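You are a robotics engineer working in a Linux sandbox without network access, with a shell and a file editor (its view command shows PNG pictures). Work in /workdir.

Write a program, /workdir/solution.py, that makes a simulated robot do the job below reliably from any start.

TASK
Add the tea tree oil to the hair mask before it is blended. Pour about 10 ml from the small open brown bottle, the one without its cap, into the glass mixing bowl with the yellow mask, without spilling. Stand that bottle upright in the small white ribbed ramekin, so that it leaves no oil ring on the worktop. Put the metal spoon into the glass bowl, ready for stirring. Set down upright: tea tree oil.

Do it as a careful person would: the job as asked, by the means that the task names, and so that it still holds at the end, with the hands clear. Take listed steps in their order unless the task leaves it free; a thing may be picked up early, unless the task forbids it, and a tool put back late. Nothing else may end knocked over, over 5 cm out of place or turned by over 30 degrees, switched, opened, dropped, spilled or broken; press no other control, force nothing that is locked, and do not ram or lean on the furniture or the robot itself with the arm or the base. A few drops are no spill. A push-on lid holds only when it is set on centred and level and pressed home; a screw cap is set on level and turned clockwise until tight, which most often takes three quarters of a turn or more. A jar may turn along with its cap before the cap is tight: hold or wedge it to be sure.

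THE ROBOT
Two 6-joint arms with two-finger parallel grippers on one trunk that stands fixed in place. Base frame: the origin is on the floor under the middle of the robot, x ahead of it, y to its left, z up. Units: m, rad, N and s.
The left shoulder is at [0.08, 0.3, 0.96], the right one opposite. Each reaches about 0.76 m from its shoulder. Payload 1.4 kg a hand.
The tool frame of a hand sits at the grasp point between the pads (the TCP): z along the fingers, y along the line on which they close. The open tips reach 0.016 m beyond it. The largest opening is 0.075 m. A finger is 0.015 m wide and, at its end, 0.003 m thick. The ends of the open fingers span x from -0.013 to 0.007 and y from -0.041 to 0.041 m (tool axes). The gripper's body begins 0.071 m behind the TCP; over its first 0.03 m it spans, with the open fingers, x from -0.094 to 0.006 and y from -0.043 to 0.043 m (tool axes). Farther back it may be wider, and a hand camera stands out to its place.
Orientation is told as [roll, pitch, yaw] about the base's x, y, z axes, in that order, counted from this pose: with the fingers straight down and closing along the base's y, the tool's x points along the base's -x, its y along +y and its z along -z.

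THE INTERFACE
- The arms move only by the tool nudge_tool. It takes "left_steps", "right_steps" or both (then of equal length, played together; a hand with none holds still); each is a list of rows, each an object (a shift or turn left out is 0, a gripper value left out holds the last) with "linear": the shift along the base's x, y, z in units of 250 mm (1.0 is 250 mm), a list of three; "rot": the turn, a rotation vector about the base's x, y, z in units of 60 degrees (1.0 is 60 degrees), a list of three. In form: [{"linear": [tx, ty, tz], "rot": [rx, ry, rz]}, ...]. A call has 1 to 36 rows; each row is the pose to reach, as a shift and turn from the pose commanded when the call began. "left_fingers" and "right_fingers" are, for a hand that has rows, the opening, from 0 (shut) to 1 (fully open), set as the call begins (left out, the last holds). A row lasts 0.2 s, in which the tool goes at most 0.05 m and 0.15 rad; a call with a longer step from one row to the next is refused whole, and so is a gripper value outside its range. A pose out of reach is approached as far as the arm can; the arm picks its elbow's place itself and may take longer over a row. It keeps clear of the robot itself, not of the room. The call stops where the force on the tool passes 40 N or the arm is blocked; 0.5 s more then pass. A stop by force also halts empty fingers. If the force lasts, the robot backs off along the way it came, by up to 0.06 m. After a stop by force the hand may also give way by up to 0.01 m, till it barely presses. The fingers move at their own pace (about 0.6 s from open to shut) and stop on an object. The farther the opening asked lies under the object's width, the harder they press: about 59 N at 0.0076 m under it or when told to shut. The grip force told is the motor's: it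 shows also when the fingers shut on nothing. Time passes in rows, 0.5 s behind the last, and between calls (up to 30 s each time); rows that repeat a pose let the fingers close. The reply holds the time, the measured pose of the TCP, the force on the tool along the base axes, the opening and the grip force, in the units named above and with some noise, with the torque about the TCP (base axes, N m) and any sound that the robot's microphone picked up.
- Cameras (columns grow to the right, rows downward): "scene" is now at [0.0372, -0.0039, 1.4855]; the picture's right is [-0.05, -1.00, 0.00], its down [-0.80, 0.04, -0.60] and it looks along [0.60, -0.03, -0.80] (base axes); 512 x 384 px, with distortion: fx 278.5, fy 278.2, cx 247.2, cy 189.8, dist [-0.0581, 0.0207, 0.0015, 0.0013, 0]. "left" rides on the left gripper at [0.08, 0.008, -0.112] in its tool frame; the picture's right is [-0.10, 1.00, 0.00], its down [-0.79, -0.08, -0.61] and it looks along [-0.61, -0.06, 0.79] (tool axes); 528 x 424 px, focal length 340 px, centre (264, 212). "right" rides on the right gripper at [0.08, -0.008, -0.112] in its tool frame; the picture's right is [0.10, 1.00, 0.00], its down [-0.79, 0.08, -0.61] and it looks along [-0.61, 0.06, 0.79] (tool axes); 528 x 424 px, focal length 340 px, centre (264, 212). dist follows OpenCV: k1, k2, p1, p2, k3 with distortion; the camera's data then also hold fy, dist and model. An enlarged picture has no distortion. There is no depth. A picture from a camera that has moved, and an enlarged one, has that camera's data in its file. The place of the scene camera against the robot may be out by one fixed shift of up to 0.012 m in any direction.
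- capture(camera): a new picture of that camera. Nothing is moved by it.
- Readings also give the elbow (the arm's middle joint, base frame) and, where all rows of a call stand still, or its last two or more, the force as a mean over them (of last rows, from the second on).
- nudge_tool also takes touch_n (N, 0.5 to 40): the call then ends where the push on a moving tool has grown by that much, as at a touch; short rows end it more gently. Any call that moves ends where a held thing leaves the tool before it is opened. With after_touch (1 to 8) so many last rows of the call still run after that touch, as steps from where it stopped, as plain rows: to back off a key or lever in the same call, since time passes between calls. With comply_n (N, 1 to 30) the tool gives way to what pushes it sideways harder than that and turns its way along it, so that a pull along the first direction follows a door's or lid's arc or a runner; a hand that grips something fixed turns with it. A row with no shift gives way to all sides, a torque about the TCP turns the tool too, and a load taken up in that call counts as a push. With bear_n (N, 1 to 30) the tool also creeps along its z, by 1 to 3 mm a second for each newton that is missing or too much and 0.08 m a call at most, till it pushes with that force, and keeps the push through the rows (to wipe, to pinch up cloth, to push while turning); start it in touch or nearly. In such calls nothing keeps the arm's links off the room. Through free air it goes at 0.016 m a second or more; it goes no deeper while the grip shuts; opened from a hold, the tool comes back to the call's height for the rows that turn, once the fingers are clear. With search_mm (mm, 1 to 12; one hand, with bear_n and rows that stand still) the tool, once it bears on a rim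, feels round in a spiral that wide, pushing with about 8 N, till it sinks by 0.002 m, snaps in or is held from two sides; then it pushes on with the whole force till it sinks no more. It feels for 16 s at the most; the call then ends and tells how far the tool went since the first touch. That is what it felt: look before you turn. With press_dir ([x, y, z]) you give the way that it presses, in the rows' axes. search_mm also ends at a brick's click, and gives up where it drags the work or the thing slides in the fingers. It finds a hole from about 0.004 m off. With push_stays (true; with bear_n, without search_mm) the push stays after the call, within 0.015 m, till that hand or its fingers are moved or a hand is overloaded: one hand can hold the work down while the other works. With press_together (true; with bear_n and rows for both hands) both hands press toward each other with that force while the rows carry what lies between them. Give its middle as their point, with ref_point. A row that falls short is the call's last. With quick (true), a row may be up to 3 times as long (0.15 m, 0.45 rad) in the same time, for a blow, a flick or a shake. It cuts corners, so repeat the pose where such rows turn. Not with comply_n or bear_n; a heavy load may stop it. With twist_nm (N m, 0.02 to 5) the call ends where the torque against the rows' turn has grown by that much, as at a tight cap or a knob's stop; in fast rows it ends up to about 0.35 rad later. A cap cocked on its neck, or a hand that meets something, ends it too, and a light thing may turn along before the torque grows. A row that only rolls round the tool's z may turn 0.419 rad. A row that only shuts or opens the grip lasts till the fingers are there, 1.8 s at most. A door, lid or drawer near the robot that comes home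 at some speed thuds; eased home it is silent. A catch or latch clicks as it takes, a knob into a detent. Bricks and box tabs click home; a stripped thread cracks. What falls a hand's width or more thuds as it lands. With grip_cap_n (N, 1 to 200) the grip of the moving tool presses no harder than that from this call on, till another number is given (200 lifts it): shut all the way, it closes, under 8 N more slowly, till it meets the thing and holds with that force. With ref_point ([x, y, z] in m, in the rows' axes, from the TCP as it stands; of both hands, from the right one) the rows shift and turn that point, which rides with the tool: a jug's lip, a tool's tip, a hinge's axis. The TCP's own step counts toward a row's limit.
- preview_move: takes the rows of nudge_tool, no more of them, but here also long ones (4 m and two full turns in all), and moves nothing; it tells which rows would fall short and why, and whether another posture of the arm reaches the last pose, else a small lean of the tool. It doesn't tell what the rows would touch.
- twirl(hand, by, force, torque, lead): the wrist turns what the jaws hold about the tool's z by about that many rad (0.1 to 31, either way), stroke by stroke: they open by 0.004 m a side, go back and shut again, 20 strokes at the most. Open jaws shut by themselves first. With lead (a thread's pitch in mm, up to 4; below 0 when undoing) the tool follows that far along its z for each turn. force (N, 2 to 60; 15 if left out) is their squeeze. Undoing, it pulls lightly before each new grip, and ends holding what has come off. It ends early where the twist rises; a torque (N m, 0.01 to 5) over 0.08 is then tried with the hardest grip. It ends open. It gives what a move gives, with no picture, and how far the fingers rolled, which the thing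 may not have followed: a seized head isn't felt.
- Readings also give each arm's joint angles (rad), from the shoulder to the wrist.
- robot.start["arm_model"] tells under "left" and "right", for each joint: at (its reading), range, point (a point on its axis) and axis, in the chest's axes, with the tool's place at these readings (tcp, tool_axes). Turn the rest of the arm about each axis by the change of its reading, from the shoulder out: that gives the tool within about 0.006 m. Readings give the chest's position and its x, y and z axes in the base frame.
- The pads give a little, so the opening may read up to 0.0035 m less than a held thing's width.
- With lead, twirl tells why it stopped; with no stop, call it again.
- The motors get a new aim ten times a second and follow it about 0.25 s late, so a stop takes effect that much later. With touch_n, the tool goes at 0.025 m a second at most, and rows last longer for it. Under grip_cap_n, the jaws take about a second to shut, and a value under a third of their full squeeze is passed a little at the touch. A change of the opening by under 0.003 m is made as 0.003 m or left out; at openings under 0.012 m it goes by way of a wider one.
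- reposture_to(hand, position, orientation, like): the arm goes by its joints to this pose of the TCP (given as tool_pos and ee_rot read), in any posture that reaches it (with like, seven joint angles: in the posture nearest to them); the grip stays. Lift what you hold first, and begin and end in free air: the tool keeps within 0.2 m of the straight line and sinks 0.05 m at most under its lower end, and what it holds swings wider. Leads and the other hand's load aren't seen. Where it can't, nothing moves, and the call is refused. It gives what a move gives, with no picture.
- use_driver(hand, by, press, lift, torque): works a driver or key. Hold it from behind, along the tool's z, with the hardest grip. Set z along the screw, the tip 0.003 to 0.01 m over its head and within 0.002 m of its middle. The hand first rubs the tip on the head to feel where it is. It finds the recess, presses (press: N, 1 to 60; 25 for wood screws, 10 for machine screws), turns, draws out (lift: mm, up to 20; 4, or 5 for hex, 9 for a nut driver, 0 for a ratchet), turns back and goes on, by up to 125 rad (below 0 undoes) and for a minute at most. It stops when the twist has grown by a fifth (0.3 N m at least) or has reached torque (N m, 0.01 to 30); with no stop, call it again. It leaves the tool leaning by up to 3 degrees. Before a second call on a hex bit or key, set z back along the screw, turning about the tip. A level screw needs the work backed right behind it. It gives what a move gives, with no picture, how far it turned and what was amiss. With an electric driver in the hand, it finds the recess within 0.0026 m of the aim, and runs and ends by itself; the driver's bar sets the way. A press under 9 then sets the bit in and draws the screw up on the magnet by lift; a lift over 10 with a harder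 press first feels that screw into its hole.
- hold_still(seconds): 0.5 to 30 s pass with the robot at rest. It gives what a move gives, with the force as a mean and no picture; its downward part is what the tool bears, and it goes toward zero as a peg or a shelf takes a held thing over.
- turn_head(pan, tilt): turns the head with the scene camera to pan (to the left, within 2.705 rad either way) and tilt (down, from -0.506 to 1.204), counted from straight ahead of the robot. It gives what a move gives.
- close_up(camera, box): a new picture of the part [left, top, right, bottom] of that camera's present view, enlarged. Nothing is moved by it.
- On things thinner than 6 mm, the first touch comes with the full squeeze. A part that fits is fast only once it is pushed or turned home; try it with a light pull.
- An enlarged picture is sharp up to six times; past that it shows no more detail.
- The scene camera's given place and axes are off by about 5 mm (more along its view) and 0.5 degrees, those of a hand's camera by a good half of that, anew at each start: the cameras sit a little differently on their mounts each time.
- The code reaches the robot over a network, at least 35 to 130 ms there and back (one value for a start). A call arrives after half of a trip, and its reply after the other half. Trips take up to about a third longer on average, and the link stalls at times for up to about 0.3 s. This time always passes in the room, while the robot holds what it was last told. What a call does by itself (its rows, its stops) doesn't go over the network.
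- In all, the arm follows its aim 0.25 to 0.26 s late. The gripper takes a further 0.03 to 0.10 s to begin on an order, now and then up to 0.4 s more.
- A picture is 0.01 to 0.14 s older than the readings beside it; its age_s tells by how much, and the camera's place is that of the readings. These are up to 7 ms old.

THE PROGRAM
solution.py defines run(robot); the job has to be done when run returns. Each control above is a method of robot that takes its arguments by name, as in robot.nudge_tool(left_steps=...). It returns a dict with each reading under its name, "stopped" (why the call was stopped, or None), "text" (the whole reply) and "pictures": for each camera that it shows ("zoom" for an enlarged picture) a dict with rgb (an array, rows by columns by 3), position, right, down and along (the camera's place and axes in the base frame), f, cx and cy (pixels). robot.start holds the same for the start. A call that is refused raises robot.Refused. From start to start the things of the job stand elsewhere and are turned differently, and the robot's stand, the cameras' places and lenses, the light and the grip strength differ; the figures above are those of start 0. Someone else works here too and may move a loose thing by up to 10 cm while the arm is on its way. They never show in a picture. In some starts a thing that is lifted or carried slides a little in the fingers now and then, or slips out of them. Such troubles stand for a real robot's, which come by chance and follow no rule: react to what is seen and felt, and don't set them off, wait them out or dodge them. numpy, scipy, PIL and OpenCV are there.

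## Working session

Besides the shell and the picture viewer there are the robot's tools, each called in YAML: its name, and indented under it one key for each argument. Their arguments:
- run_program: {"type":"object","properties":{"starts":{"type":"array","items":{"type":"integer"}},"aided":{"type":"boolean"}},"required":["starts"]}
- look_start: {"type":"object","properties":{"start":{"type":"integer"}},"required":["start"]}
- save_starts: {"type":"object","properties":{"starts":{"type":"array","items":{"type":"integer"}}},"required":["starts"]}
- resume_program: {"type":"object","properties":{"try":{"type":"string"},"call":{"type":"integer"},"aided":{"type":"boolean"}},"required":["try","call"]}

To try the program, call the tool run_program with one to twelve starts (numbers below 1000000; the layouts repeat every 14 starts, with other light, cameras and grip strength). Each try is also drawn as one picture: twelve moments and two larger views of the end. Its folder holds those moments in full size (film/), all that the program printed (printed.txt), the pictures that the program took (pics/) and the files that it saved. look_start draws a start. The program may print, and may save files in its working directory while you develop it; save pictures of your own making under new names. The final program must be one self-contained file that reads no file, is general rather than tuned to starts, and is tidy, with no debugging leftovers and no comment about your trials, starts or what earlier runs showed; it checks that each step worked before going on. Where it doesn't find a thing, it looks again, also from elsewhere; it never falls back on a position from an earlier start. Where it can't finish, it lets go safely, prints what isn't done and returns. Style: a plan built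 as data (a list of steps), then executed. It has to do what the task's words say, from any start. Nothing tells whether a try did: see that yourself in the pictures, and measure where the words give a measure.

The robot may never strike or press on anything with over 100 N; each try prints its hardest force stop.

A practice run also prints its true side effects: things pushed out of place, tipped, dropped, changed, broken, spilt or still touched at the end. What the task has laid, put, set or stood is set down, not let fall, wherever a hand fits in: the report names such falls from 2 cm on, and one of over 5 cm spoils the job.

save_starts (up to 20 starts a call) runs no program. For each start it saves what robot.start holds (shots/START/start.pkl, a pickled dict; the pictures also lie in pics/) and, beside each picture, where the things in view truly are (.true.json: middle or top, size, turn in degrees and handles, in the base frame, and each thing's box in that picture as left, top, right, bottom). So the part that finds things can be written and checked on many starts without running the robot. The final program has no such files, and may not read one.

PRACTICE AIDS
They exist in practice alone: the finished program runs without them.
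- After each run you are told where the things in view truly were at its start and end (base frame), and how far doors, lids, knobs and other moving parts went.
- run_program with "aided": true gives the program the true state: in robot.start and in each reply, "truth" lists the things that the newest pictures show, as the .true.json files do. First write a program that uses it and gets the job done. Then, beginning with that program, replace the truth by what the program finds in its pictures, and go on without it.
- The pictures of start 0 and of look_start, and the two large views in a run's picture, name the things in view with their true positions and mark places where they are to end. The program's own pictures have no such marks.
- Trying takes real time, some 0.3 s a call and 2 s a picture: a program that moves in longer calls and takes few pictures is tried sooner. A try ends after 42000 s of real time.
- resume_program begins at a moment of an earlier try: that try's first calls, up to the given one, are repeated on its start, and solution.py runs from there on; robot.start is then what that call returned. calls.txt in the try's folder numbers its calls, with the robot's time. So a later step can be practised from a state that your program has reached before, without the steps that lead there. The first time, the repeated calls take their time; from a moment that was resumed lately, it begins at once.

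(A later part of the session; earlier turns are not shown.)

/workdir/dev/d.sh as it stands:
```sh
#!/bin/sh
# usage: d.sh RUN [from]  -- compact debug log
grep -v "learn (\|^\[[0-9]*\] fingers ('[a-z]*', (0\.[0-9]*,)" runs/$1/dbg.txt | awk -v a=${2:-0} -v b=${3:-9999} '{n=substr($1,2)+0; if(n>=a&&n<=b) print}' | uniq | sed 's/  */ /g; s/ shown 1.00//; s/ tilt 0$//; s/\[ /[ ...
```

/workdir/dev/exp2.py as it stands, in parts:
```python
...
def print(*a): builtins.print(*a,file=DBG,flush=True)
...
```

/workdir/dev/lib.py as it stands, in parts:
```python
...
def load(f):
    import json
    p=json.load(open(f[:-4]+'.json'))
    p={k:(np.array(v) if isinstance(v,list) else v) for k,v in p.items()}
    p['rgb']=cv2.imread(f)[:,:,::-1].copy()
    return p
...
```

run_program:
  starts: [40,42,43,44,45,46,47,48]

```text
start 40: the program ran to its end; ended at 328 s after 305 calls; force stops 0; side effects: tea tree oil tipped; spilled 16 ml or g; something was spilt; picture: runs/015_start40/film.png
truly, at the start (base frame, m): tea tree oil bottle middle [0.543, -0.008, 0.94], turned 9.0 degrees; glass mixing bowl middle [0.419, -0.19, 0.937], turned 104.0 degrees; ramekin middle [0.466, 0.194, 0.923], turned 16.0 degrees; spoon middle [0.432, -0.384, 0.909], turned 35.0 degrees; lid middle [0.4, 0.05, 0.909], turned -90.0 degrees; silicone spatula middle [0.618, 0.21, 0.906], turned -87.0 degrees; top left kitchen unit drawer middle [0.578, 0.428, 0.77], slid to 0.0 (shut 0.0, open 0.475); hand mixer middle [0.654, -0.433, 0.988], turned -88.0 degrees; left beater middle [0.624, -0.308, 1.051], turned 90.0 degrees
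truly, at the end (base frame, m): tea tree oil bottle middle [0.491, -0.009, 0.916], turned -95.0 degrees; glass mixing bowl middle [0.419, -0.19, 0.937], turned 104.0 degrees; ramekin middle [0.466, 0.194, 0.923], turned 16.0 degrees; spoon middle [0.432, -0.384, 0.909], turned 35.0 degrees; comb middle [0.41, -0.91, 0.902], turned -95.0 degrees
truly, parts that move: top left kitchen unit drawer slides from 0 (shut) to 475 (open) mm: 0 at the start, 0 to 0 on the way, 0 at the end; kitchen scale tare button slides from 0 (shut) to 2 (open) mm: -0 at the start, -0 to -0 on the way, -0 at the end; mixer eject button slides from 0 (shut) to 7 (open) mm: -0 at the start, -0 to -0 on the way, -0 at the end; mixer speed slider slides from 0 (shut) to 24 (open) mm: -0 at the start, -0 to -0 on the way, -0 at the end; left mixer spindle turns from 0 (shut) to 360 (open) degrees: -0 at the start, -0 to -0 on the way, -0 at the end; right mixer spindle turns from 0 (shut) to 360 (open) degrees: 0 at the start, 0 to 0 on the way, 0 at the end
Could not pick up the open bottle: the bottle slipped out of the fingers.
Could not look over the worktop with the hands clear: the bottle is not found.
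Could not look over the worktop with the hands clear: the bottle is not found.
Could not look over the worktop with the hands clear: the bottle is not found.
Could not look over the worktop with the hands clear: the bottle is not found.
Could not look over the worktop with the hands clear: the bottle is not found.
Could not look over the worktop with the hands clear: the bottle is not found.
Could not look over the worktop with the hands clear: the bottle is not found.
Could not look over the worktop with the hands clear: the bottle is not found.
Could not look over the worktop with the hands clear: the bottle is not found.
Could not look over the worktop with the hands clear: the bottle is not found.
Could not look over the worktop with the hands clear: the bottle is not found.
Could not look over the worktop with the hands clear: the bottle is not found.
Could not look over the worktop with the hands clear: the bottle is not found.
Not done: look over the worktop with the hands clear; pick up the open bottle; read the level of the oil; pour 10 ml into the bowl; stand the bottle in the ramekin; pick up the spoon; lay the spoon in the bowl.

start 42: the program ran to its end; ended at 251 s after 138 calls; force stops 0; side effects: none; picture: runs/015_start42/film.png
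truly, at the start (base frame, m): tea tree oil bottle middle [0.544, 0.037, 0.94], turned 18.0 degrees; glass mixing bowl middle [0.528, -0.124, 0.937], turned 174.0 degrees; ramekin middle [0.543, 0.285, 0.923], turned 140.0 degrees; lid middle [0.45, 0.1, 0.909], turned -90.0 degrees; silicone spatula middle [0.668, 0.26, 0.906], turned -87.0 degrees; top left kitchen unit drawer middle [0.628, 0.478, 0.77], slid to 0.0 (shut 0.0, open 0.475); middle kitchen unit cupboard door middle [0.429, -0.371, 0.505], turned to 0.0 degrees (shut 0.0, open 94.0); hand mixer middle [0.704, -0.383, 0.988], turned -88.0 degrees; left beater middle [0.674, -0.258, 1.051], turned 90.0 degrees; right beater middle [0.717, -0.258, 1.051], turned 90.0 degrees; second left kitchen unit drawer middle [0.628, 0.478, 0.628], slid to 0.0 (shut 0.0, open 0.475)
truly, at the end (base frame, m): tea tree oil bottle middle [0.551, 0.28, 0.948], turned 35.0 degrees; glass mixing bowl middle [0.528, -0.124, 0.937], turned 174.0 degrees; ramekin middle [0.543, 0.285, 0.923], turned 140.0 degrees; spoon middle [0.56, -0.109, 0.954], turned -164.0 degrees; comb middle [0.46, -0.86, 0.902], turned -95.0 degrees
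truly, parts that move: top left kitchen unit drawer slides from 0 (shut) to 475 (open) mm: 0 at the start, 0 to 0 on the way, 0 at the end; middle kitchen unit cupboard door turns from 0 (shut) to 94 (open) degrees: 0 at the start, 0 to 0 on the way, 0 at the end; second left kitchen unit drawer slides from 0 (shut) to 475 (open) mm: 0 at the start, 0 to 0 on the way, 0 at the end; kitchen scale tare button slides from 0 (shut) to 2 (open) mm: -0 at the start, -0 to -0 on the way, -0 at the end; left mixer spindle turns from 0 (shut) to 360 (open) degrees: -0 at the start, -0 to -0 on the way, -0 at the end; right mixer spindle turns from 0 (shut) to 360 (open) degrees: 0 at the start, 0 to 0 on the way, 0 at the end; mixer eject button slides from 0 (shut) to 7 (open) mm: -0 at the start, -0 to -0 on the way, -0 at the end; mixer speed slider slides from 0 (shut) to 24 (open) mm: -0 at the start, -0 to -0 on the way, -0 at the end
Done: about 9.1 ml poured, the bottle stands in the ramekin, the spoon lies in the bowl.

start 43: the program ran to its end; ended at 259 s after 143 calls; force stops 0; side effects: none; picture: runs/015_start43/film.png
truly, at the start (base frame, m): tea tree oil bottle middle [0.594, 0.123, 0.94], turned 15.0 degrees; glass mixing bowl middle [0.557, -0.041, 0.937], turned -91.0 degrees; ramekin middle [0.524, 0.34, 0.923], turned 162.0 degrees; spoon middle [0.46, -0.304, 0.909], turned 175.0 degrees; lid middle [0.45, 0.1, 0.909], turned -90.0 degrees; silicone spatula middle [0.668, 0.26, 0.906], turned -87.0 degrees; top left kitchen unit drawer middle [0.628, 0.478, 0.77], slid to 0.0 (shut 0.0, open 0.475); middle kitchen unit cupboard door middle [0.429, -0.371, 0.505], turned to 0.0 degrees (shut 0.0, open 94.0); hand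 mixer middle [0.704, -0.383, 0.988], turned -88.0 degrees; left beater middle [0.674, -0.258, 1.051], turned 90.0 degrees; right beater middle [0.717, -0.258, 1.051], turned 90.0 degrees; second left kitchen unit drawer middle [0.628, 0.478, 0.628], slid to 0.0 (shut 0.0, open 0.475)
truly, at the end (base frame, m): tea tree oil bottle middle [0.533, 0.345, 0.948], turned 48.0 degrees; glass mixing bowl middle [0.557, -0.041, 0.937], turned -91.0 degrees; ramekin middle [0.524, 0.34, 0.923], turned 162.0 degrees; spoon middle [0.598, -0.018, 0.957], turned -152.0 degrees; comb middle [0.46, -0.86, 0.902], turned -95.0 degrees
truly, parts that move: top left kitchen unit drawer slides from 0 (shut) to 475 (open) mm: 0 at the start, 0 to 0 on the way, 0 at the end; middle kitchen unit cupboard door turns from 0 (shut) to 94 (open) degrees: 0 at the start, 0 to 0 on the way, 0 at the end; second left kitchen unit drawer slides from 0 (shut) to 475 (open) mm: 0 at the start, 0 to 0 on the way, 0 at the end; kitchen scale tare button slides from 0 (shut) to 2 (open) mm: -0 at the start, -0 to -0 on the way, -0 at the end; right mixer spindle turns from 0 (shut) to 360 (open) degrees: 0 at the start, 0 to 0 on the way, 0 at the end
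Done: about 9.8 ml poured, the bottle stands in the ramekin, the spoon lies in the bowl.

start 44: the program ran to its end; ended at 299 s after 156 calls; force stops 0; side effects: none; picture: runs/015_start44/film.png
truly, at the start (base frame, m): tea tree oil bottle middle [0.682, 0.154, 0.94], turned 6.0 degrees; glass mixing bowl middle [0.617, -0.039, 0.937], turned 132.0 degrees; ramekin middle [0.684, 0.284, 0.923], turned -144.0 degrees; spoon middle [0.626, -0.296, 0.909], turned 138.0 degrees; lid middle [0.6, 0.15, 0.909], turned -90.0 degrees; middle kitchen unit cupboard door middle [0.579, -0.321, 0.505], turned to 0.0 degrees (shut 0.0, open 94.0); silicone spatula middle [0.818, 0.31, 0.906], turned -87.0 degrees
truly, at the end (base frame, m): tea tree oil bottle middle [0.687, 0.286, 0.948], turned 11.0 degrees; glass mixing bowl middle [0.617, -0.039, 0.937], turned 132.0 degrees; ramekin middle [0.68, 0.285, 0.923], turned -144.0 degrees; spoon middle [0.653, -0.033, 0.955], turned -155.0 degrees
truly, parts that move: middle kitchen unit cupboard door turns from 0 (shut) to 94 (open) degrees: 0 at the start, 0 to 0 on the way, 0 at the end; top left kitchen unit drawer slides from 0 (shut) to 475 (open) mm: 0 at the start, 0 to 0 on the way, 0 at the end; left kitchen unit cupboard door turns from 0 (shut) to 94 (open) degrees: 0 at the start, 0 to 0 on the way, 0 at the end; left mixer spindle turns from 0 (shut) to 360 (open) degrees: -0 at the start, -0 to -0 on the way, -0 at the end; right mixer spindle turns from 0 (shut) to 360 (open) degrees: 0 at the start, 0 to 0 on the way, 0 at the end; second left kitchen unit drawer slides from 0 (shut) to 475 (open) mm: 0 at the start, 0 to 0 on the way, 0 at the end
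Done: about 12.9 ml poured, the bottle stands in the ramekin, the spoon lies in the bowl.

start 45: the program ran to its end; ended at 259 s after 142 calls; force stops 0; side effects: none; picture: runs/015_start45/film.png
truly, at the start (base frame, m): tea tree oil bottle middle [0.604, 0.054, 0.94], turned 4.0 degrees; glass mixing bowl middle [0.488, -0.12, 0.937], turned -32.0 degrees; ramekin middle [0.427, 0.289, 0.923], turned -54.0 degrees; spoon middle [0.483, -0.329, 0.909], turned -177.0 degrees; lid middle [0.45, 0.1, 0.909], turned -90.0 degrees; top left kitchen unit drawer middle [0.628, 0.478, 0.77], slid to 0.0 (shut 0.0, open 0.475); middle kitchen unit cupboard door middle [0.429, -0.371, 0.505], turned to 0.0 degrees (shut 0.0, open 94.0); silicone spatula middle [0.668, 0.26, 0.906], turned -87.0 degrees; left beater middle [0.674, -0.258, 1.051], turned 90.0 degrees; hand mixer middle [0.704, -0.383, 0.988], turned -88.0 degrees; second left kitchen unit drawer middle [0.628, 0.478, 0.628], slid to 0.0 (shut 0.0, open 0.475); right beater middle [0.717, -0.258, 1.051], turned 90.0 degrees
truly, at the end (base frame, m): tea tree oil bottle middle [0.436, 0.288, 0.948], turned 57.0 degrees; glass mixing bowl middle [0.488, -0.12, 0.937], turned -32.0 degrees; ramekin middle [0.427, 0.289, 0.923], turned -54.0 degrees; spoon middle [0.521, -0.108, 0.954], turned -159.0 degrees; comb middle [0.46, -0.86, 0.902], turned -95.0 degrees
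truly, parts that move: top left kitchen unit drawer slides from 0 (shut) to 475 (open) mm: 0 at the start, 0 to 0 on the way, 0 at the end; middle kitchen unit cupboard door turns from 0 (shut) to 94 (open) degrees: 0 at the start, 0 to 0 on the way, 0 at the end; second left kitchen unit drawer slides from 0 (shut) to 475 (open) mm: 0 at the start, 0 to 0 on the way, 0 at the end; left mixer spindle turns from 0 (shut) to 360 (open) degrees: -0 at the start, -0 to -0 on the way, -0 at the end; right mixer spindle turns from 0 (shut) to 360 (open) degrees: 0 at the start, 0 to 0 on the way, 0 at the end; kitchen scale tare button slides from 0 (shut) to 2 (open) mm: -0 at the start, -0 to -0 on the way, -0 at the end
Done: about 9.4 ml poured, the bottle stands in the ramekin, the spoon lies in the bowl.

start 46: the program ran to its end; ended at 342 s after 164 calls; force stops 0; side effects: none; picture: runs/015_start46/film.png
truly, at the start (base frame, m): tea tree oil bottle middle [0.619, 0.017, 0.94], turned -102.0 degrees; glass mixing bowl middle [0.517, -0.169, 0.937], turned 9.0 degrees; ramekin middle [0.549, 0.301, 0.923], turned -11.0 degrees; lid middle [0.45, 0.1, 0.909], turned -90.0 degrees; silicone spatula middle [0.668, 0.26, 0.906], turned -87.0 degrees; top left kitchen unit drawer middle [0.628, 0.478, 0.77], slid to 0.0 (shut 0.0, open 0.475); middle kitchen unit cupboard door middle [0.429, -0.371, 0.505], turned to 0.0 degrees (shut 0.0, open 94.0); hand mixer middle [0.704, -0.383, 0.988], turned -88.0 degrees; left beater middle [0.674, -0.258, 1.051], turned 90.0 degrees; right beater middle [0.717, -0.258, 1.051], turned 90.0 degrees; second left kitchen unit drawer middle [0.628, 0.478, 0.628], slid to 0.0 (shut 0.0, open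 0.475)
truly, at the end (base frame, m): tea tree oil bottle middle [0.561, 0.3, 0.948], turned -97.0 degrees; glass mixing bowl middle [0.517, -0.169, 0.937], turned 9.0 degrees; ramekin middle [0.549, 0.301, 0.923], turned -11.0 degrees; spoon middle [0.481, -0.172, 0.954], turned 15.0 degrees; comb middle [0.46, -0.86, 0.902], turned -95.0 degrees
truly, parts that move: top left kitchen unit drawer slides from 0 (shut) to 475 (open) mm: 0 at the start, 0 to 0 on the way, 0 at the end; middle kitchen unit cupboard door turns from 0 (shut) to 94 (open) degrees: 0 at the start, 0 to 0 on the way, 0 at the end; second left kitchen unit drawer slides from 0 (shut) to 475 (open) mm: 0 at the start, 0 to 0 on the way, 0 at the end; kitchen scale tare button slides from 0 (shut) to 2 (open) mm: -0 at the start, -0 to -0 on the way, -0 at the end; left mixer spindle turns from 0 (shut) to 360 (open) degrees: -0 at the start, -0 to -0 on the way, -0 at the end; right mixer spindle turns from 0 (shut) to 360 (open) degrees: 0 at the start, 0 to 0 on the way, 0 at the end; mixer eject button slides from 0 (shut) to 7 (open) mm: -0 at the start, -0 to -0 on the way, -0 at the end; mixer speed slider slides from 0 (shut) to 24 (open) mm: -0 at the start, -0 to -0 on the way, -0 at the end
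Done: about 9.9 ml poured, the bottle stands in the ramekin, the spoon lies in the bowl.

start 47: the program ran to its end; ended at 256 s after 140 calls; force stops 0; side effects: none; picture: runs/015_start47/film.png
truly, at the start (base frame, m): tea tree oil bottle middle [0.449, 0.103, 0.94], turned 64.0 degrees; glass mixing bowl middle [0.441, -0.11, 0.937], turned -79.0 degrees; ramekin middle [0.499, 0.343, 0.923], turned 5.0 degrees; spoon middle [0.481, -0.355, 0.909], turned 5.0 degrees; lid middle [0.4, 0.1, 0.909], turned -90.0 degrees; silicone spatula middle [0.618, 0.26, 0.906], turned -87.0 degrees; top left kitchen unit drawer middle [0.578, 0.478, 0.77], slid to 0.0 (shut 0.0, open 0.475); hand mixer middle [0.654, -0.383, 0.988], turned -88.0 degrees; kitchen scale tare button middle [0.623, 0.569, 0.919], slid to -0.0 (shut 0.0, open 0.002)
truly, at the end (base frame, m): tea tree oil bottle middle [0.511, 0.343, 0.948], turned 82.0 degrees; glass mixing bowl middle [0.441, -0.11, 0.937], turned -79.0 degrees; ramekin middle [0.499, 0.343, 0.923], turned 5.0 degrees; spoon middle [0.403, -0.12, 0.955], turned 23.0 degrees; comb middle [0.41, -0.86, 0.902], turned -95.0 degrees; kitchen scale tare button middle [0.623, 0.569, 0.919], slid to -0.0 (shut 0.0, open 0.002)
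truly, parts that move: top left kitchen unit drawer slides from 0 (shut) to 475 (open) mm: 0 at the start, 0 to 0 on the way, 0 at the end; kitchen scale tare button slides from 0 (shut) to 2 (open) mm: -0 at the start, -0 to -0 on the way, -0 at the end; mixer eject button slides from 0 (shut) to 7 (open) mm: -0 at the start, -0 to -0 on the way, -0 at the end; mixer speed slider slides from 0 (shut) to 24 (open) mm: -0 at the start, -0 to -0 on the way, -0 at the end; second left kitchen unit drawer slides from 0 (shut) to 475 (open) mm: 0 at the start, 0 to 0 on the way, 0 at the end; left kitchen unit cupboard door turns from 0 (shut) to 94 (open) degrees: 0 at the start, 0 to 0 on the way, 0 at the end; right mixer spindle turns from 0 (shut) to 360 (open) degrees: 0 at the start, 0 to 0 on the way, 0 at the end; left mixer spindle turns from 0 (shut) to 360 (open) degrees: -0 at the start, -0 to -0 on the way, -0 at the end
Done: about 10.3 ml poured, the bottle stands in the ramekin, the spoon lies in the bowl.

start 48: the program ran to its end; ended at 353 s after 171 calls; force stops 0; side effects: none; picture: runs/015_start48/film.png
truly, at the start (base frame, m): tea tree oil bottle middle [0.558, 0.137, 0.94], turned -126.0 degrees; glass mixing bowl middle [0.456, -0.069, 0.937], turned -79.0 degrees; ramekin middle [0.519, 0.269, 0.923], turned -9.0 degrees; spoon middle [0.462, -0.311, 0.909], turned -13.0 degrees; lid middle [0.45, 0.15, 0.909], turned -90.0 degrees; silicone spatula middle [0.668, 0.31, 0.906], turned -87.0 degrees; middle kitchen unit cupboard door middle [0.429, -0.321, 0.505], turned to 0.0 degrees (shut 0.0, open 94.0); hand mixer middle [0.704, -0.333, 0.988], turned -88.0 degrees; top left kitchen unit drawer middle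 [0.628, 0.528, 0.77], slid to 0.0 (shut 0.0, open 0.475); left beater middle [0.674, -0.208, 1.051], turned 90.0 degrees
truly, at the end (base frame, m): tea tree oil bottle middle [0.528, 0.271, 0.948], turned -94.0 degrees; glass mixing bowl middle [0.456, -0.069, 0.937], turned -79.0 degrees; ramekin middle [0.519, 0.269, 0.923], turned -9.0 degrees; spoon middle [0.423, -0.082, 0.954], turned 27.0 degrees; comb middle [0.46, -0.81, 0.902], turned -95.0 degrees
truly, parts that move: middle kitchen unit cupboard door turns from 0 (shut) to 94 (open) degrees: 0 at the start, 0 to 0 on the way, 0 at the end; top left kitchen unit drawer slides from 0 (shut) to 475 (open) mm: 0 at the start, 0 to 0 on the way, 0 at the end; right mixer spindle turns from 0 (shut) to 360 (open) degrees: 0 at the start, 0 to 0 on the way, 0 at the end; left mixer spindle turns from 0 (shut) to 360 (open) degrees: -0 at the start, -0 to -0 on the way, -0 at the end; mixer speed slider slides from 0 (shut) to 24 (open) mm: -0 at the start, -0 to -0 on the way, -0 at the end; second left kitchen unit drawer slides from 0 (shut) to 475 (open) mm: 0 at the start, 0 to 0 on the way, 0 at the end
Done: about 10.5 ml poured, the bottle stands in the ramekin, the spoon lies in the bowl.
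```

```bash
cd /workdir; sh dev/d.sh 015_start40 0 45; sed -n 1,40p runs/015_start40/calls.txt | cut -c1-160; echo; sh dev/d.sh 015_start44 | grep -i "level\|tip aim\|held\|STEP\|TROUBLE"
```

```text
[0] STEP look over the worktop with the hands clear t=0
[8] fit bowl 0.85 d [-12. 5.4 15.6] rot [0. 0. 0.]
[9] fit ramekin 0.93 d [-14.2 -5.2 18.2] rot [0. 0. 0.]
[10] fit bottle 0.74 d [-9.5 1.1 8. ] rot [0. 0. 0.]
[10] STEP pick up the open bottle t=13
[13] fit ramekin 0.88 d [7.5 5.3 5.4] rot [-2.4 -0.3 0.1]
[15] fit bowl 0.60 d [2.8 2.7 5.5] rot [-1. 0.6 -0. ]
[16] bowl check 0.43 [-1.4 0. ] 0.43 [-1.4 0. ]
[18] fit bottle 0.67 d [4.2 13. -4.3] rot [0.5 1.4 -0. ]
[18] best bring the hand there 0.26 -39.0
[20] fit bottle 0.72 d [-1.5 0.1 2. ] rot [0.1 0. 0. ]
[22] fit bottle 0.60 d [-3. 2.4 3.4] rot [0.1 -1.4 -0. ]
[25] fit bottle 0.57 d [-1. -2.8 -1. ] rot [0.4 0.3 -0. ]
[28] fingers ('left', (0, 40), 0.0306)
[31] stopped stopped in row 6 (left hand): the held thing left the tool; the commanded pose is now the measured one
[31] TROUBLE Trouble('the bottle slipped out of the fingers') [('take_bottle', 896), ('rise', 558), ('move', 493), ('follow', 466), ('check_grip', 508)]
[31] STEP look over the worktop with the hands clear t=53
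[39] fit bowl 0.85 d [-12.1 5.3 15.8] rot [0. 0. 0.]
[40] fit ramekin 0.93 d [-14.1 -5.2 18.1] rot [0. 0. 0.]
[41] fit bottle 0.15 d [0.5 2.3 5.6] rot [0. 0. 0.]
[42] fit bottle 0.17 d [2.9 1.6 -0.7] rot [0. 0. 0.]
[43] fit bottle 0.13 d [5.2 11.1 28.3] rot [0. 0. 0.]
1 6.0 s nudge_tool
2 11.8 s nudge_tool
3 12.9 s turn_head
4 13.0 s capture
5 13.1 s close_up
6 13.2 s close_up
7 13.3 s close_up
8 13.9 s close_up
9 14.3 s close_up
10 14.9 s close_up
11 17.6 s nudge_tool
12 24.7 s nudge_tool
13 24.8 s capture
14 30.0 s nudge_tool
15 30.1 s capture
16 31.0 s close_up
17 34.5 s nudge_tool
18 34.6 s capture
19 37.1 s nudge_tool
20 37.2 s close_up
21 40.5 s nudge_tool
22 40.6 s close_up
23 43.0 s nudge_tool
24 44.0 s nudge_tool
25 44.1 s close_up
26 45.5 s nudge_tool
27 45.5 s capture
28 48.9 s nudge_tool
29 49.0 s capture
30 50.6 s nudge_tool
31 53.2 s nudge_tool
32 61.0 s nudge_tool
33 64.2 s nudge_tool
34 65.3 s turn_head
35 65.5 s capture
36 65.5 s close_up
37 65.6 s close_up
38 65.7 s close_up
39 66.5 s close_up
40 67.1 s close_up

[0] STEP look over the worktop with the hands clear t=0
[12] STEP pick up the open bottle t=18
[37] held [-14.3 -0. 5.6] pitch -0.4 believed tilt 3.4
[37] STEP read the level of the oil t=59
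[41] held [-13.7 -0. 5.3] pitch -0.8 believed tilt 0.8
[41] level 49.0 conf 1012.7 29.10000000000001
[41] STEP pour 10 ml into the bowl t=70
[45] held [-13.1 -0. 5.2] pitch -0.2 believed tilt 57.7
[50] tip aim 80.0 got 80.4
[54] held [-14.1 -0. 4.5] pitch -2.1 believed tilt 0.7
[54] level 38.3 conf 125.1 22.64812500000001
[58] held [-13.5 -0. 5.8] pitch -0.4 believed tilt 57.0
[63] tip aim 83.4 got 83.4
[67] held [-13.3 -0. 6.2] pitch -0.6 believed tilt 0.9
[67] level 35.0 conf 160.8 20.56000000000001
[71] held [-16. -0. 12.7] pitch 2.0 believed tilt 56.6
[76] tip aim 84.6 got 84.8
[80] held [-16.9 -0. 13.1] pitch 1.2 believed tilt 1.0
[80] level 28.3 conf 179.6 16.223125000000007
[80] STEP stand the bottle in the ramekin t=170
[84] held [-17.5 -0. 13.8] pitch 1.7 believed tilt 13.9
[100] STEP look over the worktop with the hands clear t=202
[112] STEP pick up the spoon t=213
[135] STEP lay the spoon in the bowl t=268
[145] STEP look over the worktop with the hands clear t=286
```

View /workdir/runs/015_start40/film.png

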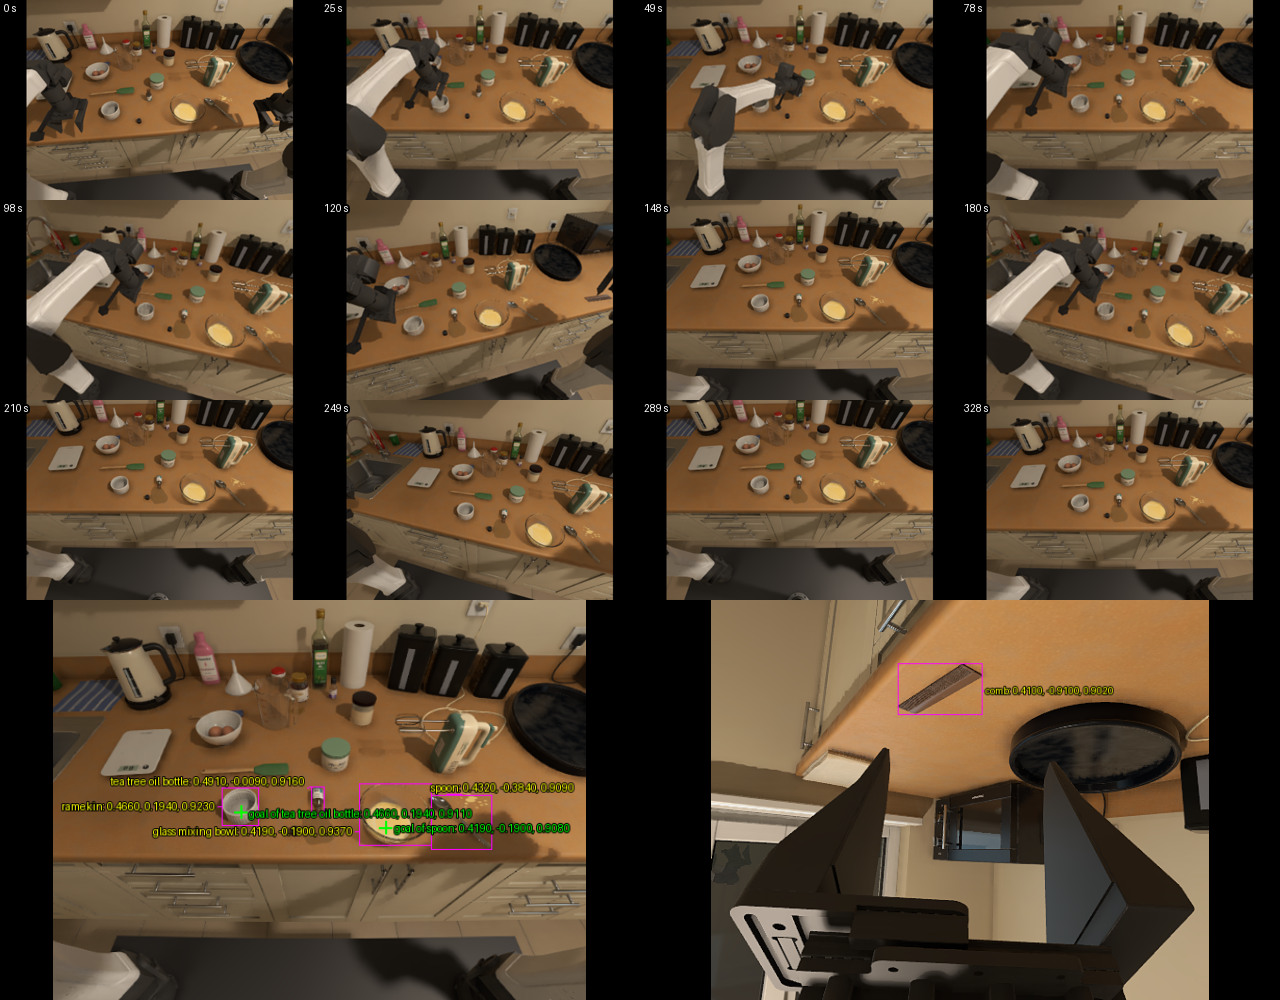

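```bash
cd /workdir; cat > dev/slip.py <<'P'
import pickle,sys,numpy as np
np.set_printoptions(precision=4,suppress=True,linewidth=200)
L=pickle.load(open(f'runs/{sys.argv[1]}/log.pkl','rb'))
a,b=int(sys.argv[2]),int(sys.argv[3]); side=sys.argv[4] if len(sys.argv)>4 else 'left'
for i in range(a,b+1):
    c,k,r,j=L[i]
    rows=k.get(side+'_steps')
    print(i,c,'t',r.get('t'),r.get(side+'_tool_pos'),r.get(side+'_ee_rot'),'open',r.get(side+'_opening'),'grip',r.get(side+'_gripper_force'),'F',r.get(side+'_ft_force'),r.get('stopped'))
    if rows and r.get('stopped'):
        print(r['text'][:900])
        for x in rows: print('   ',np.array(x.get('linear',[0,0,0]))*250,np.array(x.get('rot',[0,0,0]))*60)
P
python3 dev/slip.py 015_start40 25 32; grep -n "slipped" runs/*/dbg.txt | cut -c1-220; ls runs/015_start40/film runs/015_start40/pics | head -40
```

```text
25 close_up t None None None open None grip None F None None
26 nudge_tool t 45.5 [0.538, -0.0068, 0.949] [-0.033, -0.998, -0.695] open 0.064 grip 0.1 F [-3.7, 2.4, 0.5] None
27 capture t None None None open None grip None F None None
28 nudge_tool t 48.9 [0.5392, -0.0076, 0.9505] [-0.03, -1.004, -0.696] open 0.0306 grip 36.0 F [-2.0, 1.6, 0.2] None
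29 capture t None None None open None grip None F None None
30 nudge_tool t 50.6 [0.5378, -0.0069, 0.9571] [-0.036, -0.981, -0.691] open 0.0306 grip 36.0 F [-0.7, 1.5, -3.1] None
31 nudge_tool t 53.2 [0.5397, -0.0079, 1.04] [-0.033, -0.988, -0.695] open 0.0 grip 39.9 F [0.0, 1.7, 0.0] stopped in row 6 (left hand): the held thing left the tool; the commanded pose is now the measured one
t: 53.2
left_tool_pos: [0.5397, -0.0079, 1.04]
left_ee_rot: [-0.033, -0.988, -0.695]
left_ft_force: [0.0, 1.7, 0.0]
left_torque: [0.0, 0.04, 0.01]
left_opening: 0.0
left_gripper_force: 39.9
left_joint angles: [0.527, 0.49, 0.0, 1.255, 0.417, 1.398, -0.093]
left_elbow: [0.185, 0.2269, 1.193]
right_tool_pos: [0.2597, -0.5998, 1.1274]
right_ee_rot: [-0.003, -0.69, -0.972]
right_ft_force: [0.4, -0.1, -0.1]
right_torque: [0.01, -0.01, 0.01]
right_opening: 0.075
right_gripper_force: 0.0
right_joint angles: [-0.983, -0.009, 0.0, 1.339, 1.124, 1.567, -0.009]
right_elbow: [0.0701, -0.315, 1.224]
left joints allow a turn about the tool's z of: [1.92, -2.094]
chest position: [-0.0002, -0.0, 0.9599]
chest axes: [[1.0, 0.0, 0.0], [0.0, 1.0, 0.0], [0.0, 0.0, 1.0]]
head pan, tilt: [0.0, 0.878]
stopped in row 6 (left hand): the held thing left the tool; the commanded pose is now the measured one
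    [ 0.0217 -0.0127  3.6844] [-0. -0.  0.]
    [-0.1278  0.0745 14.2166] [-0.     -0.0001  0.    ]
    [-0.3571  0.2082 29.9829] [-0.0001 -0.0001  0.    ]
    [-0.6663  0.3885 48.5883] [-0.0001 -0.0001  0.    ]
    [-0.9844  0.574  67.1971] [-0.0001 -0.0002  0.    ]
    [-1.2913  0.7531 82.9751] [-0.0001 -0.0002  0.    ]
    [-1.5144  0.8831 93.5086] [-0.0001 -0.0002  0.    ]
    [-1.6898  0.9854 97.1956] [-0.0001 -0.0002  0.    ]
32 nudge_tool t 61.0 [0.3852, 0.5529, 1.1234] [-0.05, -0.782, 0.66] open 0.0 grip 39.6 F [0.2, -1.8, -2.0] None
runs/012_start7/dbg.txt:94:[132] TROUBLE Trouble('the spoon slipped out of the fingers') [('lay_spoon', 1032), ('travel', 557), ('follow', 459), ('check_grip', 501)]
runs/013_start25/dbg.txt:24:[31] TROUBLE Trouble('the bottle slipped out of the fingers') [('take_bottle', 883), ('rise', 551), ('move', 486), ('follow', 459), ('check_grip', 501)]
runs/013_start25/dbg.txt:129:[178] TROUBLE Trouble('the spoon slipped out of the fingers') [('take_spoon', 1032), ('rise', 551), ('move', 486), ('follow', 459), ('check_grip', 501)]
runs/015_start40/dbg.txt:23:[31] TROUBLE Trouble('the bottle slipped out of the fingers') [('take_bottle', 896), ('rise', 558), ('move', 493), ('follow', 466), ('check_grip', 508)]
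runs/015_start40/film:
00_0s.png
01_25s.png
02_49s.png
03_78s.png
04_98s.png
05_120s.png
06_148s.png
07_180s.png
08_210s.png
09_249s.png
10_289s.png
11_328s.png

runs/015_start40/pics:
000_left.json
000_left.png
000_right.json
000_right.png
000_scene.json
000_scene.png
006_scene.json
006_scene.png
007_zoom.json
007_zoom.png
008_zoom.json
008_zoom.png
009_zoom.json
009_zoom.png
010_zoom.json
010_zoom.png
011_zoom.json
011_zoom.png
012_zoom.json
012_zoom.png
016_left.json
016_left.png
019_left.json
019_left.png
020_zoom.json
```

```bash
cd /workdir; python3 dev/slip.py 013_start25 27 32 | grep -v "^left\|^right\|^chest\|^head"; python3 dev/slip.py 013_start25 175 179 right| grep -v "^left\|^right\|^chest\|^head"; python3 dev/slip.py 012_start7 127 133 right| grep -v "^left\|^right\|^chest\|^head"; sh dev/d.sh 013_start25 27 45
```

```text
27 capture t None None None open None grip None F None None
28 nudge_tool t 48.7 [0.4468, 0.0545, 0.946] [-0.063, -0.976, -0.517] open 0.0307 grip 40.4 F [-1.8, 0.1, 0.1] None
29 capture t None None None open None grip None F None None
30 nudge_tool t 50.4 [0.4446, 0.0558, 0.9528] [-0.059, -0.944, -0.522] open 0.0307 grip 40.3 F [-0.3, -0.3, -2.4] None
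31 nudge_tool t 52.6 [0.4481, 0.0559, 1.0076] [-0.056, -0.962, -0.518] open 0.0 grip 34.1 F [-0.3, -0.4, 0.1] stopped in row 5 (left hand): the held thing left the tool; the commanded pose is now the measured one
t: 52.6
stopped in row 5 (left hand): the held thing left the tool; the commanded pose is now the measured one
    [ 0.0469 -0.0288  3.6254] [-0. -0. -0.]
    [-0.0632  0.0388 14.0189] [-0. -0. -0.]
    [-0.2384  0.1466 29.5789] [-0. -0. -0.]
    [-0.4838  0.2974 47.9441] [-0.     -0.0001 -0.    ]
    [-0.733   0.4506 66.3114] [-0.     -0.0001 -0.    ]
    [-0.9761  0.6001 81.8862] [-0.     -0.0001 -0.    ]
    [-1.1428  0.7025 92.2875] [-0.     -0.0001 -0.    ]
    [-1.2876  0.7916 95.9416] [-0.     -0.0001 -0.    ]
32 nudge_tool t 53.8 [0.4479, 0.0561, 1.0231] [-0.056, -0.95, -0.518] open 0.0 grip 34.8 F [0.1, -0.6, -2.6] None
175 nudge_tool t 342.3 [0.4458, -0.3564, 0.921] [-0.039, -0.66, 0.639] open 0.0063 grip 42.6 F [-0.3, 0.7, 4.0] None
176 capture t None None None open None grip None F None None
177 nudge_tool t 344.0 [0.4418, -0.3551, 0.9276] [-0.011, -0.641, 0.621] open 0.0063 grip 42.0 F [-2.2, 0.6, -1.4] None
178 nudge_tool t 345.9 [0.4431, -0.354, 1.0162] [-0.012, -0.641, 0.625] open 0.0 grip 0.0 F [1.1, -0.7, -1.8] stopped in row 7 (right hand): the held thing left the tool; the commanded pose is now the measured one
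t: 345.9
stopped in row 7 (right hand): the held thing left the tool; the commanded pose is now the measure
    [ 0.0131 -0.0036  3.0969] [-0. -0. -0.]
    [-0.1458  0.0404 12.0518] [-0. -0. -0.]
    [-0.4217  0.1168 25.7801] [-0.     -0.0001 -0.    ]
    [-0.7907  0.219  42.6255] [-0.     -0.0001 -0.    ]
    [-1.1867  0.3287 60.5529] [-0.     -0.0001 -0.    ]
    [-1.562   0.4327 77.401 ] [-0.     -0.0001 -0.    ]
    [-1.8933  0.5244 91.1358] [-0.     -0.0001 -0.    ]
    [ -2.1317   0.5905 100.0926] [-0.     -0.0001 -0.    ]
    [ -2.2883   0.6338 103.1933] [-0.     -0.0001 -0.    ]
179 nudge_tool t 347.1 [0.4422, -0.3544, 1.0305] [-0.016, -0.642, 0.624] open 0.0 grip 0.1 F [-2.5, 1.0, -2.7] None
127 capture t None None None open None grip None F None None
128 nudge_tool t 248.9 [0.4428, -0.5084, 0.9172] [-0.04, -0.79, -0.697] open 0.0059 grip 24.3 F [-0.5, -0.6, -0.6] None
129 capture t None None None open None grip None F None None
130 nudge_tool t 250.6 [0.4393, -0.5065, 0.9242] [-0.053, -0.757, -0.688] open 0.0059 grip 24.2 F [0.4, 0.2, -3.2] None
131 nudge_tool t 252.8 [0.4415, -0.5074, 1.0176] [-0.052, -0.759, -0.688] open 0.0059 grip 25.0 F [0.0, 0.0, -3.4] None
132 nudge_tool t 256.3 [0.4901, -0.3575, 1.0395] [-0.065, -0.653, -0.227] open 0.0 grip 45.8 F [2.3, -0.1, 0.4] stopped in row 14 (right hand): the held thing left the tool; the commanded pose is now the measured one
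t: 256.3
stopped in row 14 (right hand): the held thing left the tool; the commanded pose is now the measured one
    [0.5372 0.9687 0.0569] [0.0261 0.0498 0.1814]
    [2.1267 3.873  0.2272] [0.1034 0.1989 0.7236]
    [4.7028 8.7072 0.5096] [0.2295 0.4461 1.6206]
    [ 8.1583 15.4587  0.902 ] [0.4003 0.7897 2.8626]
    [12.3484 24.1046  1.4014] [0.6104 1.2271 4.436 ]
    [17.0957 34.6079  2.004 ] [0.8532 1.7552 6.3236]
    [22.1969 46.911   2.7051] [1.1213 2.3696 8.5048]
    [27.4287 60.9274  3.4988] [ 1.4067  3.0655 10.955 ]
    [32.5637 76.5535  4.3789] [ 1.7012  3.8374 13.6489]
    [37.3685 93.6325  5.3373] [ 1.9965  4.6782 16.5548]
    [ 41.6294 112.0026   6.3662] [ 2.2851  5.5812 19.6435]
    [ 45.1468 131.4362   7.4553] [ 2.5594  6.5373 22.8784]
    [ 47.7592 151.7076   8.5948] [ 2.8134  7.5383 26.2264]
    [ 49.3417 172.5449   9.7731] [ 3.0416  8.5741 29.6496]
    [ 49.8172 193.6585  10.9776] [ 3.24    9.6336 33.1092]
    [ 49.1597 214.7829  12.1969] [ 3.406  10.7072 36.5715]
    [ 47.396  235.5989  13.4157] [ 3.5381 11.7818 39.9939]
    [ 44.6031 255.8383  14.621 ] [ 3.6362 12.8459 43.3411]
    [ 40.9055 275.2373  15.7984] [ 3.7017 13.8872 46.5764]
    [ 36.4738 293.535   16.9324] [ 3.7372 14.8919 49.6606]
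    [ 31.5031 310.5404  18.0097] [ 3.7462 15.8484 52.563 ]
    [ 26.2227 326.0522  19.0149] [ 3.7333 16.7427 55.2471]
    [ 20.8543 339.9629  19.937 ] [ 3.7037 17.5649 57.6894]
    [ 15.6405 352.1401  20.7621] [ 3.6629 18.3022 59.8589]
    [ 10.7971 362.525   21.4803] [ 3.6166 18.9453 61.7354]
    [  6.5285 371.0649  22.0819] [ 3.57   19.485  63.2988]
    [  3.0152 377.722   22.5582] [ 3.5282 19.913  64.5313]
    [  0.4001 382.4821  22.9029] [ 3.4952 20.2232 65.4205]
    [ -1.2119 385.3393  23.1116] [ 3.4741 20.4111 65.9576]
    [ -1.7564 386.2918  23.1815] [ 3.4668 20.4741 66.1372]
133 nudge_tool t 261.8 [0.2586, -0.6035, 1.1204] [-0.037, -0.67, -0.962] open 0.0 grip 45.1 F [-0.3, 0.5, -1.8] None
[28] fingers ('left', (0, 40), 0.0307)
[29] grip [0.455, 0.047, 0.94] -175.0 -> [0.457, 0.049, 0.94] -173.0 1
[31] stopped stopped in row 5 (left hand): the held thing left the tool; the commanded pose is now the measured one
[31] TROUBLE Trouble('the bottle slipped out of the fingers') [('take_bottle', 883), ('rise', 551), ('move', 486), ('follow', 459), ('check_grip', 501)]
[31] STEP look over the worktop with the hands clear t=53
[40] fit bowl 0.84 d [3.4 1.4 -1.3] rot [0. 0. 0.] err [-2.7 0.1 -1.3]
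[41] fit ramekin 0.90 d [-2.1 -1.6 3.3] rot [0. 0. 0.] err [-5.3 -3.4 3.1]
[42] fit bottle 0.67 d [6.6 1.3 -6.3] rot [0. 0. 0.] err [2.7 0.3 -6.4]
[42] STEP pick up the open bottle t=64
[45] fit ramekin 0.85 d [2.6 12.3 2.3] rot [0.5 0.6 -0. ] err [-2.7 8.9 2. ]
```

```bash
cd /workdir; for r in runs/012* runs/013* runs/014* runs/015*; do echo "== $(basename $r): $(grep -E ' held |tip aim|level' $r/dbg.txt | awk '/held/{p=$0; sub(/.*pitch /,"",p); split(p,a," "); h=$0; sub(/.*held \[ */,"",h); sub(/\].*/,"",h); split(h,b," "); if(a[4]>45) printf "R[%s %s p%s] ",b[1],b[3],a[1]; else if (a[4]<9) printf "(p%s) ",a[1]} /tip aim/{printf "T%s ",$6} /level/{if($6!="None" && $3!=last) printf "L%s ",$3; last=$3}')"; done; cat dev/w4.py | head -30
```

```text
== 012_start2: Lread L49.0 T80.1 T82.1 
== 012_start4: Lread L48.8 T80.7 L37.8 T83.3 L33.3 
== 012_start7: Lread L48.5 T80.4 L33.8 T81.2 L32.5 R[[132  p[132]] 
== 012_start9: Lread L49.0 T80.6 T82.9 
== 013_start25: R[[31  p[31]] (p-0.0) Lread (p6.7) L47.5 R[-5.6 11.2 p0.2] T80.7 (p0.9) L36.8 R[-5.4 11.1 p0.1] T83.5 (p3.4) L30.8 R[[178  p[178]] 
== 013_start27: (p0.3) Lread (p-0.3) L49.0 R[-9.2 8.7 p0.5] T80.0 (p0.3) L37.3 R[-9.4 8.7 p0.4] T82.3 (p0.4) L33.3 
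== 013_start29: (p-0.4) Lread (p-0.5) L48.8 R[-9. 6.6 p-0.1] T79.9 (p0.9) L40.0 R[-9.1 6.2 p0.0] T84.4 (p-0.8) L31.5 
== 013_start31: (p-0.0) Lread (p-0.4) L49.0 R[-9.7 6.2 p-0.2] T80.3 (p-0.3) L35.8 R[-9.4 5.5 p-0.1] T82.1 (p-0.2) L31.5 
== 013_start33: (p0.5) Lread (p-1.4) L49.3 R[-6.8 5.8 p-0.9] T79.8 (p1.2) L38.3 R[-7.7 5.7 p-0.3] T82.5 (p-0.1) L35.0 R[-6.9 5.3 p0.4] T83.4 (p1.0) L30.5 
== 013_start34: (p0.5) Lread (p0.2) L48.8 R[-5.1 6.8 p0.3] T80.2 (p0.0) L39.0 R[-5.3 6.9 p0.1] T84.0 (p0.1) L33.5 
== 014_start36: (p1.1) Lread (p-0.1) L48.8 R[-8.9 7.2 p0.4] T80.2 (p0.0) L38.3 R[-9.1 7.8 p0.4] T83.5 (p-0.0) L31.5 
== 014_start38: (p0.6) Lread (p0.3) L48.8 R[-6.2 8. p1.2] T79.6 (p0.5) L39.0 R[-6.2 7.9 p0.7] T82.7 (p0.6) L40.5 R[-5.9 7.6 p0.8] T86.6 (p0.5) 
== 015_start40: R[[31  p[31]] 
== 015_start42: (p-0.5) Lread (p-1.1) L49.3 R[-8.3 6.7 p-1.2] T80.1 (p-1.3) L40.8 R[-7.1 4.5 p-0.7] T84.9 (p-1.8) L34.3 
== 015_start43: (p-0.3) Lread (p-0.3) L49.0 R[-8.5 6.2 p0.2] T79.4 (p-0.3) L40.8 R[-8.6 6.2 p-0.1] T83.7 (p-0.5) L33.0 
== 015_start44: (p-0.4) Lread (p-0.8) L49.0 R[-13.1 5.2 p-0.2] T80.4 (p-2.1) L38.3 R[-13.5 5.8 p-0.4] T83.4 (p-0.6) L35.0 R[-16. 12.7 p2.0] T84.8 (p1.2) L28.3 
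== 015_start45: (p0.1) Lread (p-0.2) L48.8 R[-5.7 6.3 p0.2] T79.9 (p-0.5) L38.0 R[-5.6 7. p0.1] T82.8 (p-0.1) L33.5 
== 015_start46: (p3.4) Lread (p0.3) L48.3 R[-6.1 7.3 p0.6] T80.6 (p-2.6) L36.3 R[-7.2 8.5 p-2.2] T82.8 (p-2.1) L36.3 R[-6.8 8.9 p-2.3] T84.7 (p-2.5) L32.3 
== 015_start47: (p-1.7) Lread (p0.5) L49.0 R[0.7 13.7 p-0.4] T79.8 (p-1.0) L40.5 R[0.8 12.8 p-0.6] T83.9 (p-0.9) L32.3 
== 015_start48: (p0.5) Lread (p-0.1) L48.8 R[-7.7 7.8 p-0.2] T79.8 (p-0.3) L39.3 R[-7.8 7.7 p-0.4] T83.7 (p-0.2) L34.8 R[-7.6 7.9 p0.1] T84.9 (p-0.4) L31.8 
from lib import *
ims=[]
for a in sys.argv[1:]:
    rn,ns=a.split(':'); r=Run(rn)
    for n in map(int,ns.split(',')):
        pic=r.pic(n); f=[x for x in r.fits if x[0]==n][0][4]
        # rectify: upright crop
        front=unit(place(inv(f),pic.eye)*[1,1,0]); ac=np.cross(UP,front)
        zz=np.arange(0.085,-0.005,-0.0002)[:,None,None]; uu=np.arange(-0.025,0.025,0.0002)[None,:,None]
        pts=zz*UP+uu*ac+front*np.sqrt(np.maximum(0.0162**2-uu**2,0))*0.0
        im=show(pic.colours(place(f,pts)).clip(0,255),0.8); e=level_evidence(pic,f)
        cv2.putText(im,'%s %d'%(rn[-2:],n),(5,20),0,0.6,(0,255,255),2); ims.append(im)
mont(ims,'tmp/a.png',6,1.0)
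```

```bash
cd /workdir; sh dev/d.sh 014_start38 36 110 | grep -v "bowl check\|mask"
```

```text
[36] fit bottle 0.65 d [-1. -3.6 0.1] rot [0.2 0.2 0. ] err [19. -5.8 0.3]
[39] fingers ('left', (0, 40), 0.0304)
[40] grip [0.621, 0.051, 0.94] -152.0 -> [0.622, 0.051, 0.94] -151.0 0
[43] fit bottle 0.73 d [-0.2 0.8 -0.1] rot [0.3 0.5 0. ] err [19.4 -4.1 0.9] tilt 2
[43] held [-6.6 0. 7.4] pitch 0.6 believed tilt 2.2
[43] STEP read the level of the oil t=62
[46] fit bottle 0.75 d [-0.6 0.2 0.1] rot [0.3 -0.3 -0. ] err [11.4 -8. 0.6] tilt 1
[46] held [-6.7 0. 7.3] pitch 0.3 believed tilt 0.6
[46] level 48.8 conf 955.5 28.975000000000012
[46] STEP pour 10 ml into the bowl t=70
[46] best pour into the bowl 0.25 [-147, 50, array([-9.6, 7.2, -0. ])]
[50] fit bottle 0.69 d [0.5 0.1 -0.7] rot [0.8 -0.2 0.9] err [14.8 -8. -2.2] tilt 57
[50] held [-6.2 0. 8. ] pitch 1.2 believed tilt 57.6
[55] tip aim 80.1 got 79.6
[59] fit bottle 0.68 d [-0.1 0.4 0.5] rot [0.5 -0.3 -0. ] err [13.4 -6.1 0.2] tilt 1
[59] held [-6.4 0. 7.4] pitch 0.5 believed tilt 0.7
[59] level 21.5 conf 0.0 None
[61] fit bottle 0.48 d [-8.3 8.2 1.4] rot [1.7 2.7 0. ] err [1.7 0.2 -5.7] tilt 1
[61] level 39.0 conf 200.8 23.13000000000001
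[63] level 39.0 conf 200.8 23.13000000000001
[67] fit bottle 0.69 d [0.4 -0.1 -0.4] rot [0.5 -0.2 0.4] err [14.3 -7.4 -2.7] tilt 57
[67] held [-6.2 0. 7.9] pitch 0.7 believed tilt 57.0
[72] tip aim 83.1 got 82.7
[76] fit bottle 0.69 d [-0.3 0.7 0.6] rot [0.5 -0.3 -0. ] err [13.6 -6. 0.1] tilt 1
[76] held [-6.3 0. 7.1] pitch 0.6 believed tilt 0.4
[76] level 40.5 conf 107.9 24.09375000000001
[80] fit bottle 0.68 d [0.5 0.2 -0.5] rot [0.6 -0.3 0.5] err [14.3 -7.6 -2.5] tilt 56
[80] held [-5.9 0. 7.6] pitch 0.8 believed tilt 56.9
[85] tip aim 87.0 got 86.6
[89] fit bottle 0.68 d [-0.5 0.4 0.9] rot [0.5 -0.3 -0. ] err [12.7 -5.5 1.4] tilt 1
[89] held [-6.4 0. 6.8] pitch 0.5 believed tilt 0.8
[89] level 21.5 conf 0.0 None
[91] fit bottle 0.49 d [-9.3 6. -2.6] rot [1.8 2.9 0. ] err [1.7 -0. -5.7] tilt 1
[91] level 24.5 conf 424.7 None
[93] fit bottle 0.58 d [-10.1 3.5 -0.2] rot [-0.3 2.9 -0. ] err [0.9 -2.5 -3.3] tilt 1
[93] level 24.8 conf 865.9 None
[95] fit bottle 0.51 d [-10.5 6.4 -1.2] rot [0.7 3.3 -0. ] err [0.5 -0.6 -5.3] tilt 1
[97] level 24.5 conf 1267.8 None
[97] STEP stand the bottle in the ramekin t=215
[100] fit ramekin 0.73 shown 0.92 d [0.4 4.3 -1.3] rot [1.2 1. -0. ] err [15.5 4.8 -0.9]
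[101] fit bottle 0.65 d [1. 0.7 -0.7] rot [-0.2 0.5 0.1] err [24.2 1.5 -5.3] tilt 26
[101] held [-6.9 0. 7.9] pitch 0.5 believed tilt 26.2
[101] best bring the hand there -0.59 -24.0
[103] fit ramekin 0.58 shown 0.74 d [2.1 0.1 3. ] rot [0. -1.5 -0. ] err [21.1 0.6 3. ]
[105] fit ramekin 0.57 shown 0.71 d [0.4 -2.3 -1. ] rot [-0.3 -1.4 -0. ] err [21.5 -1.6 2.1]
```

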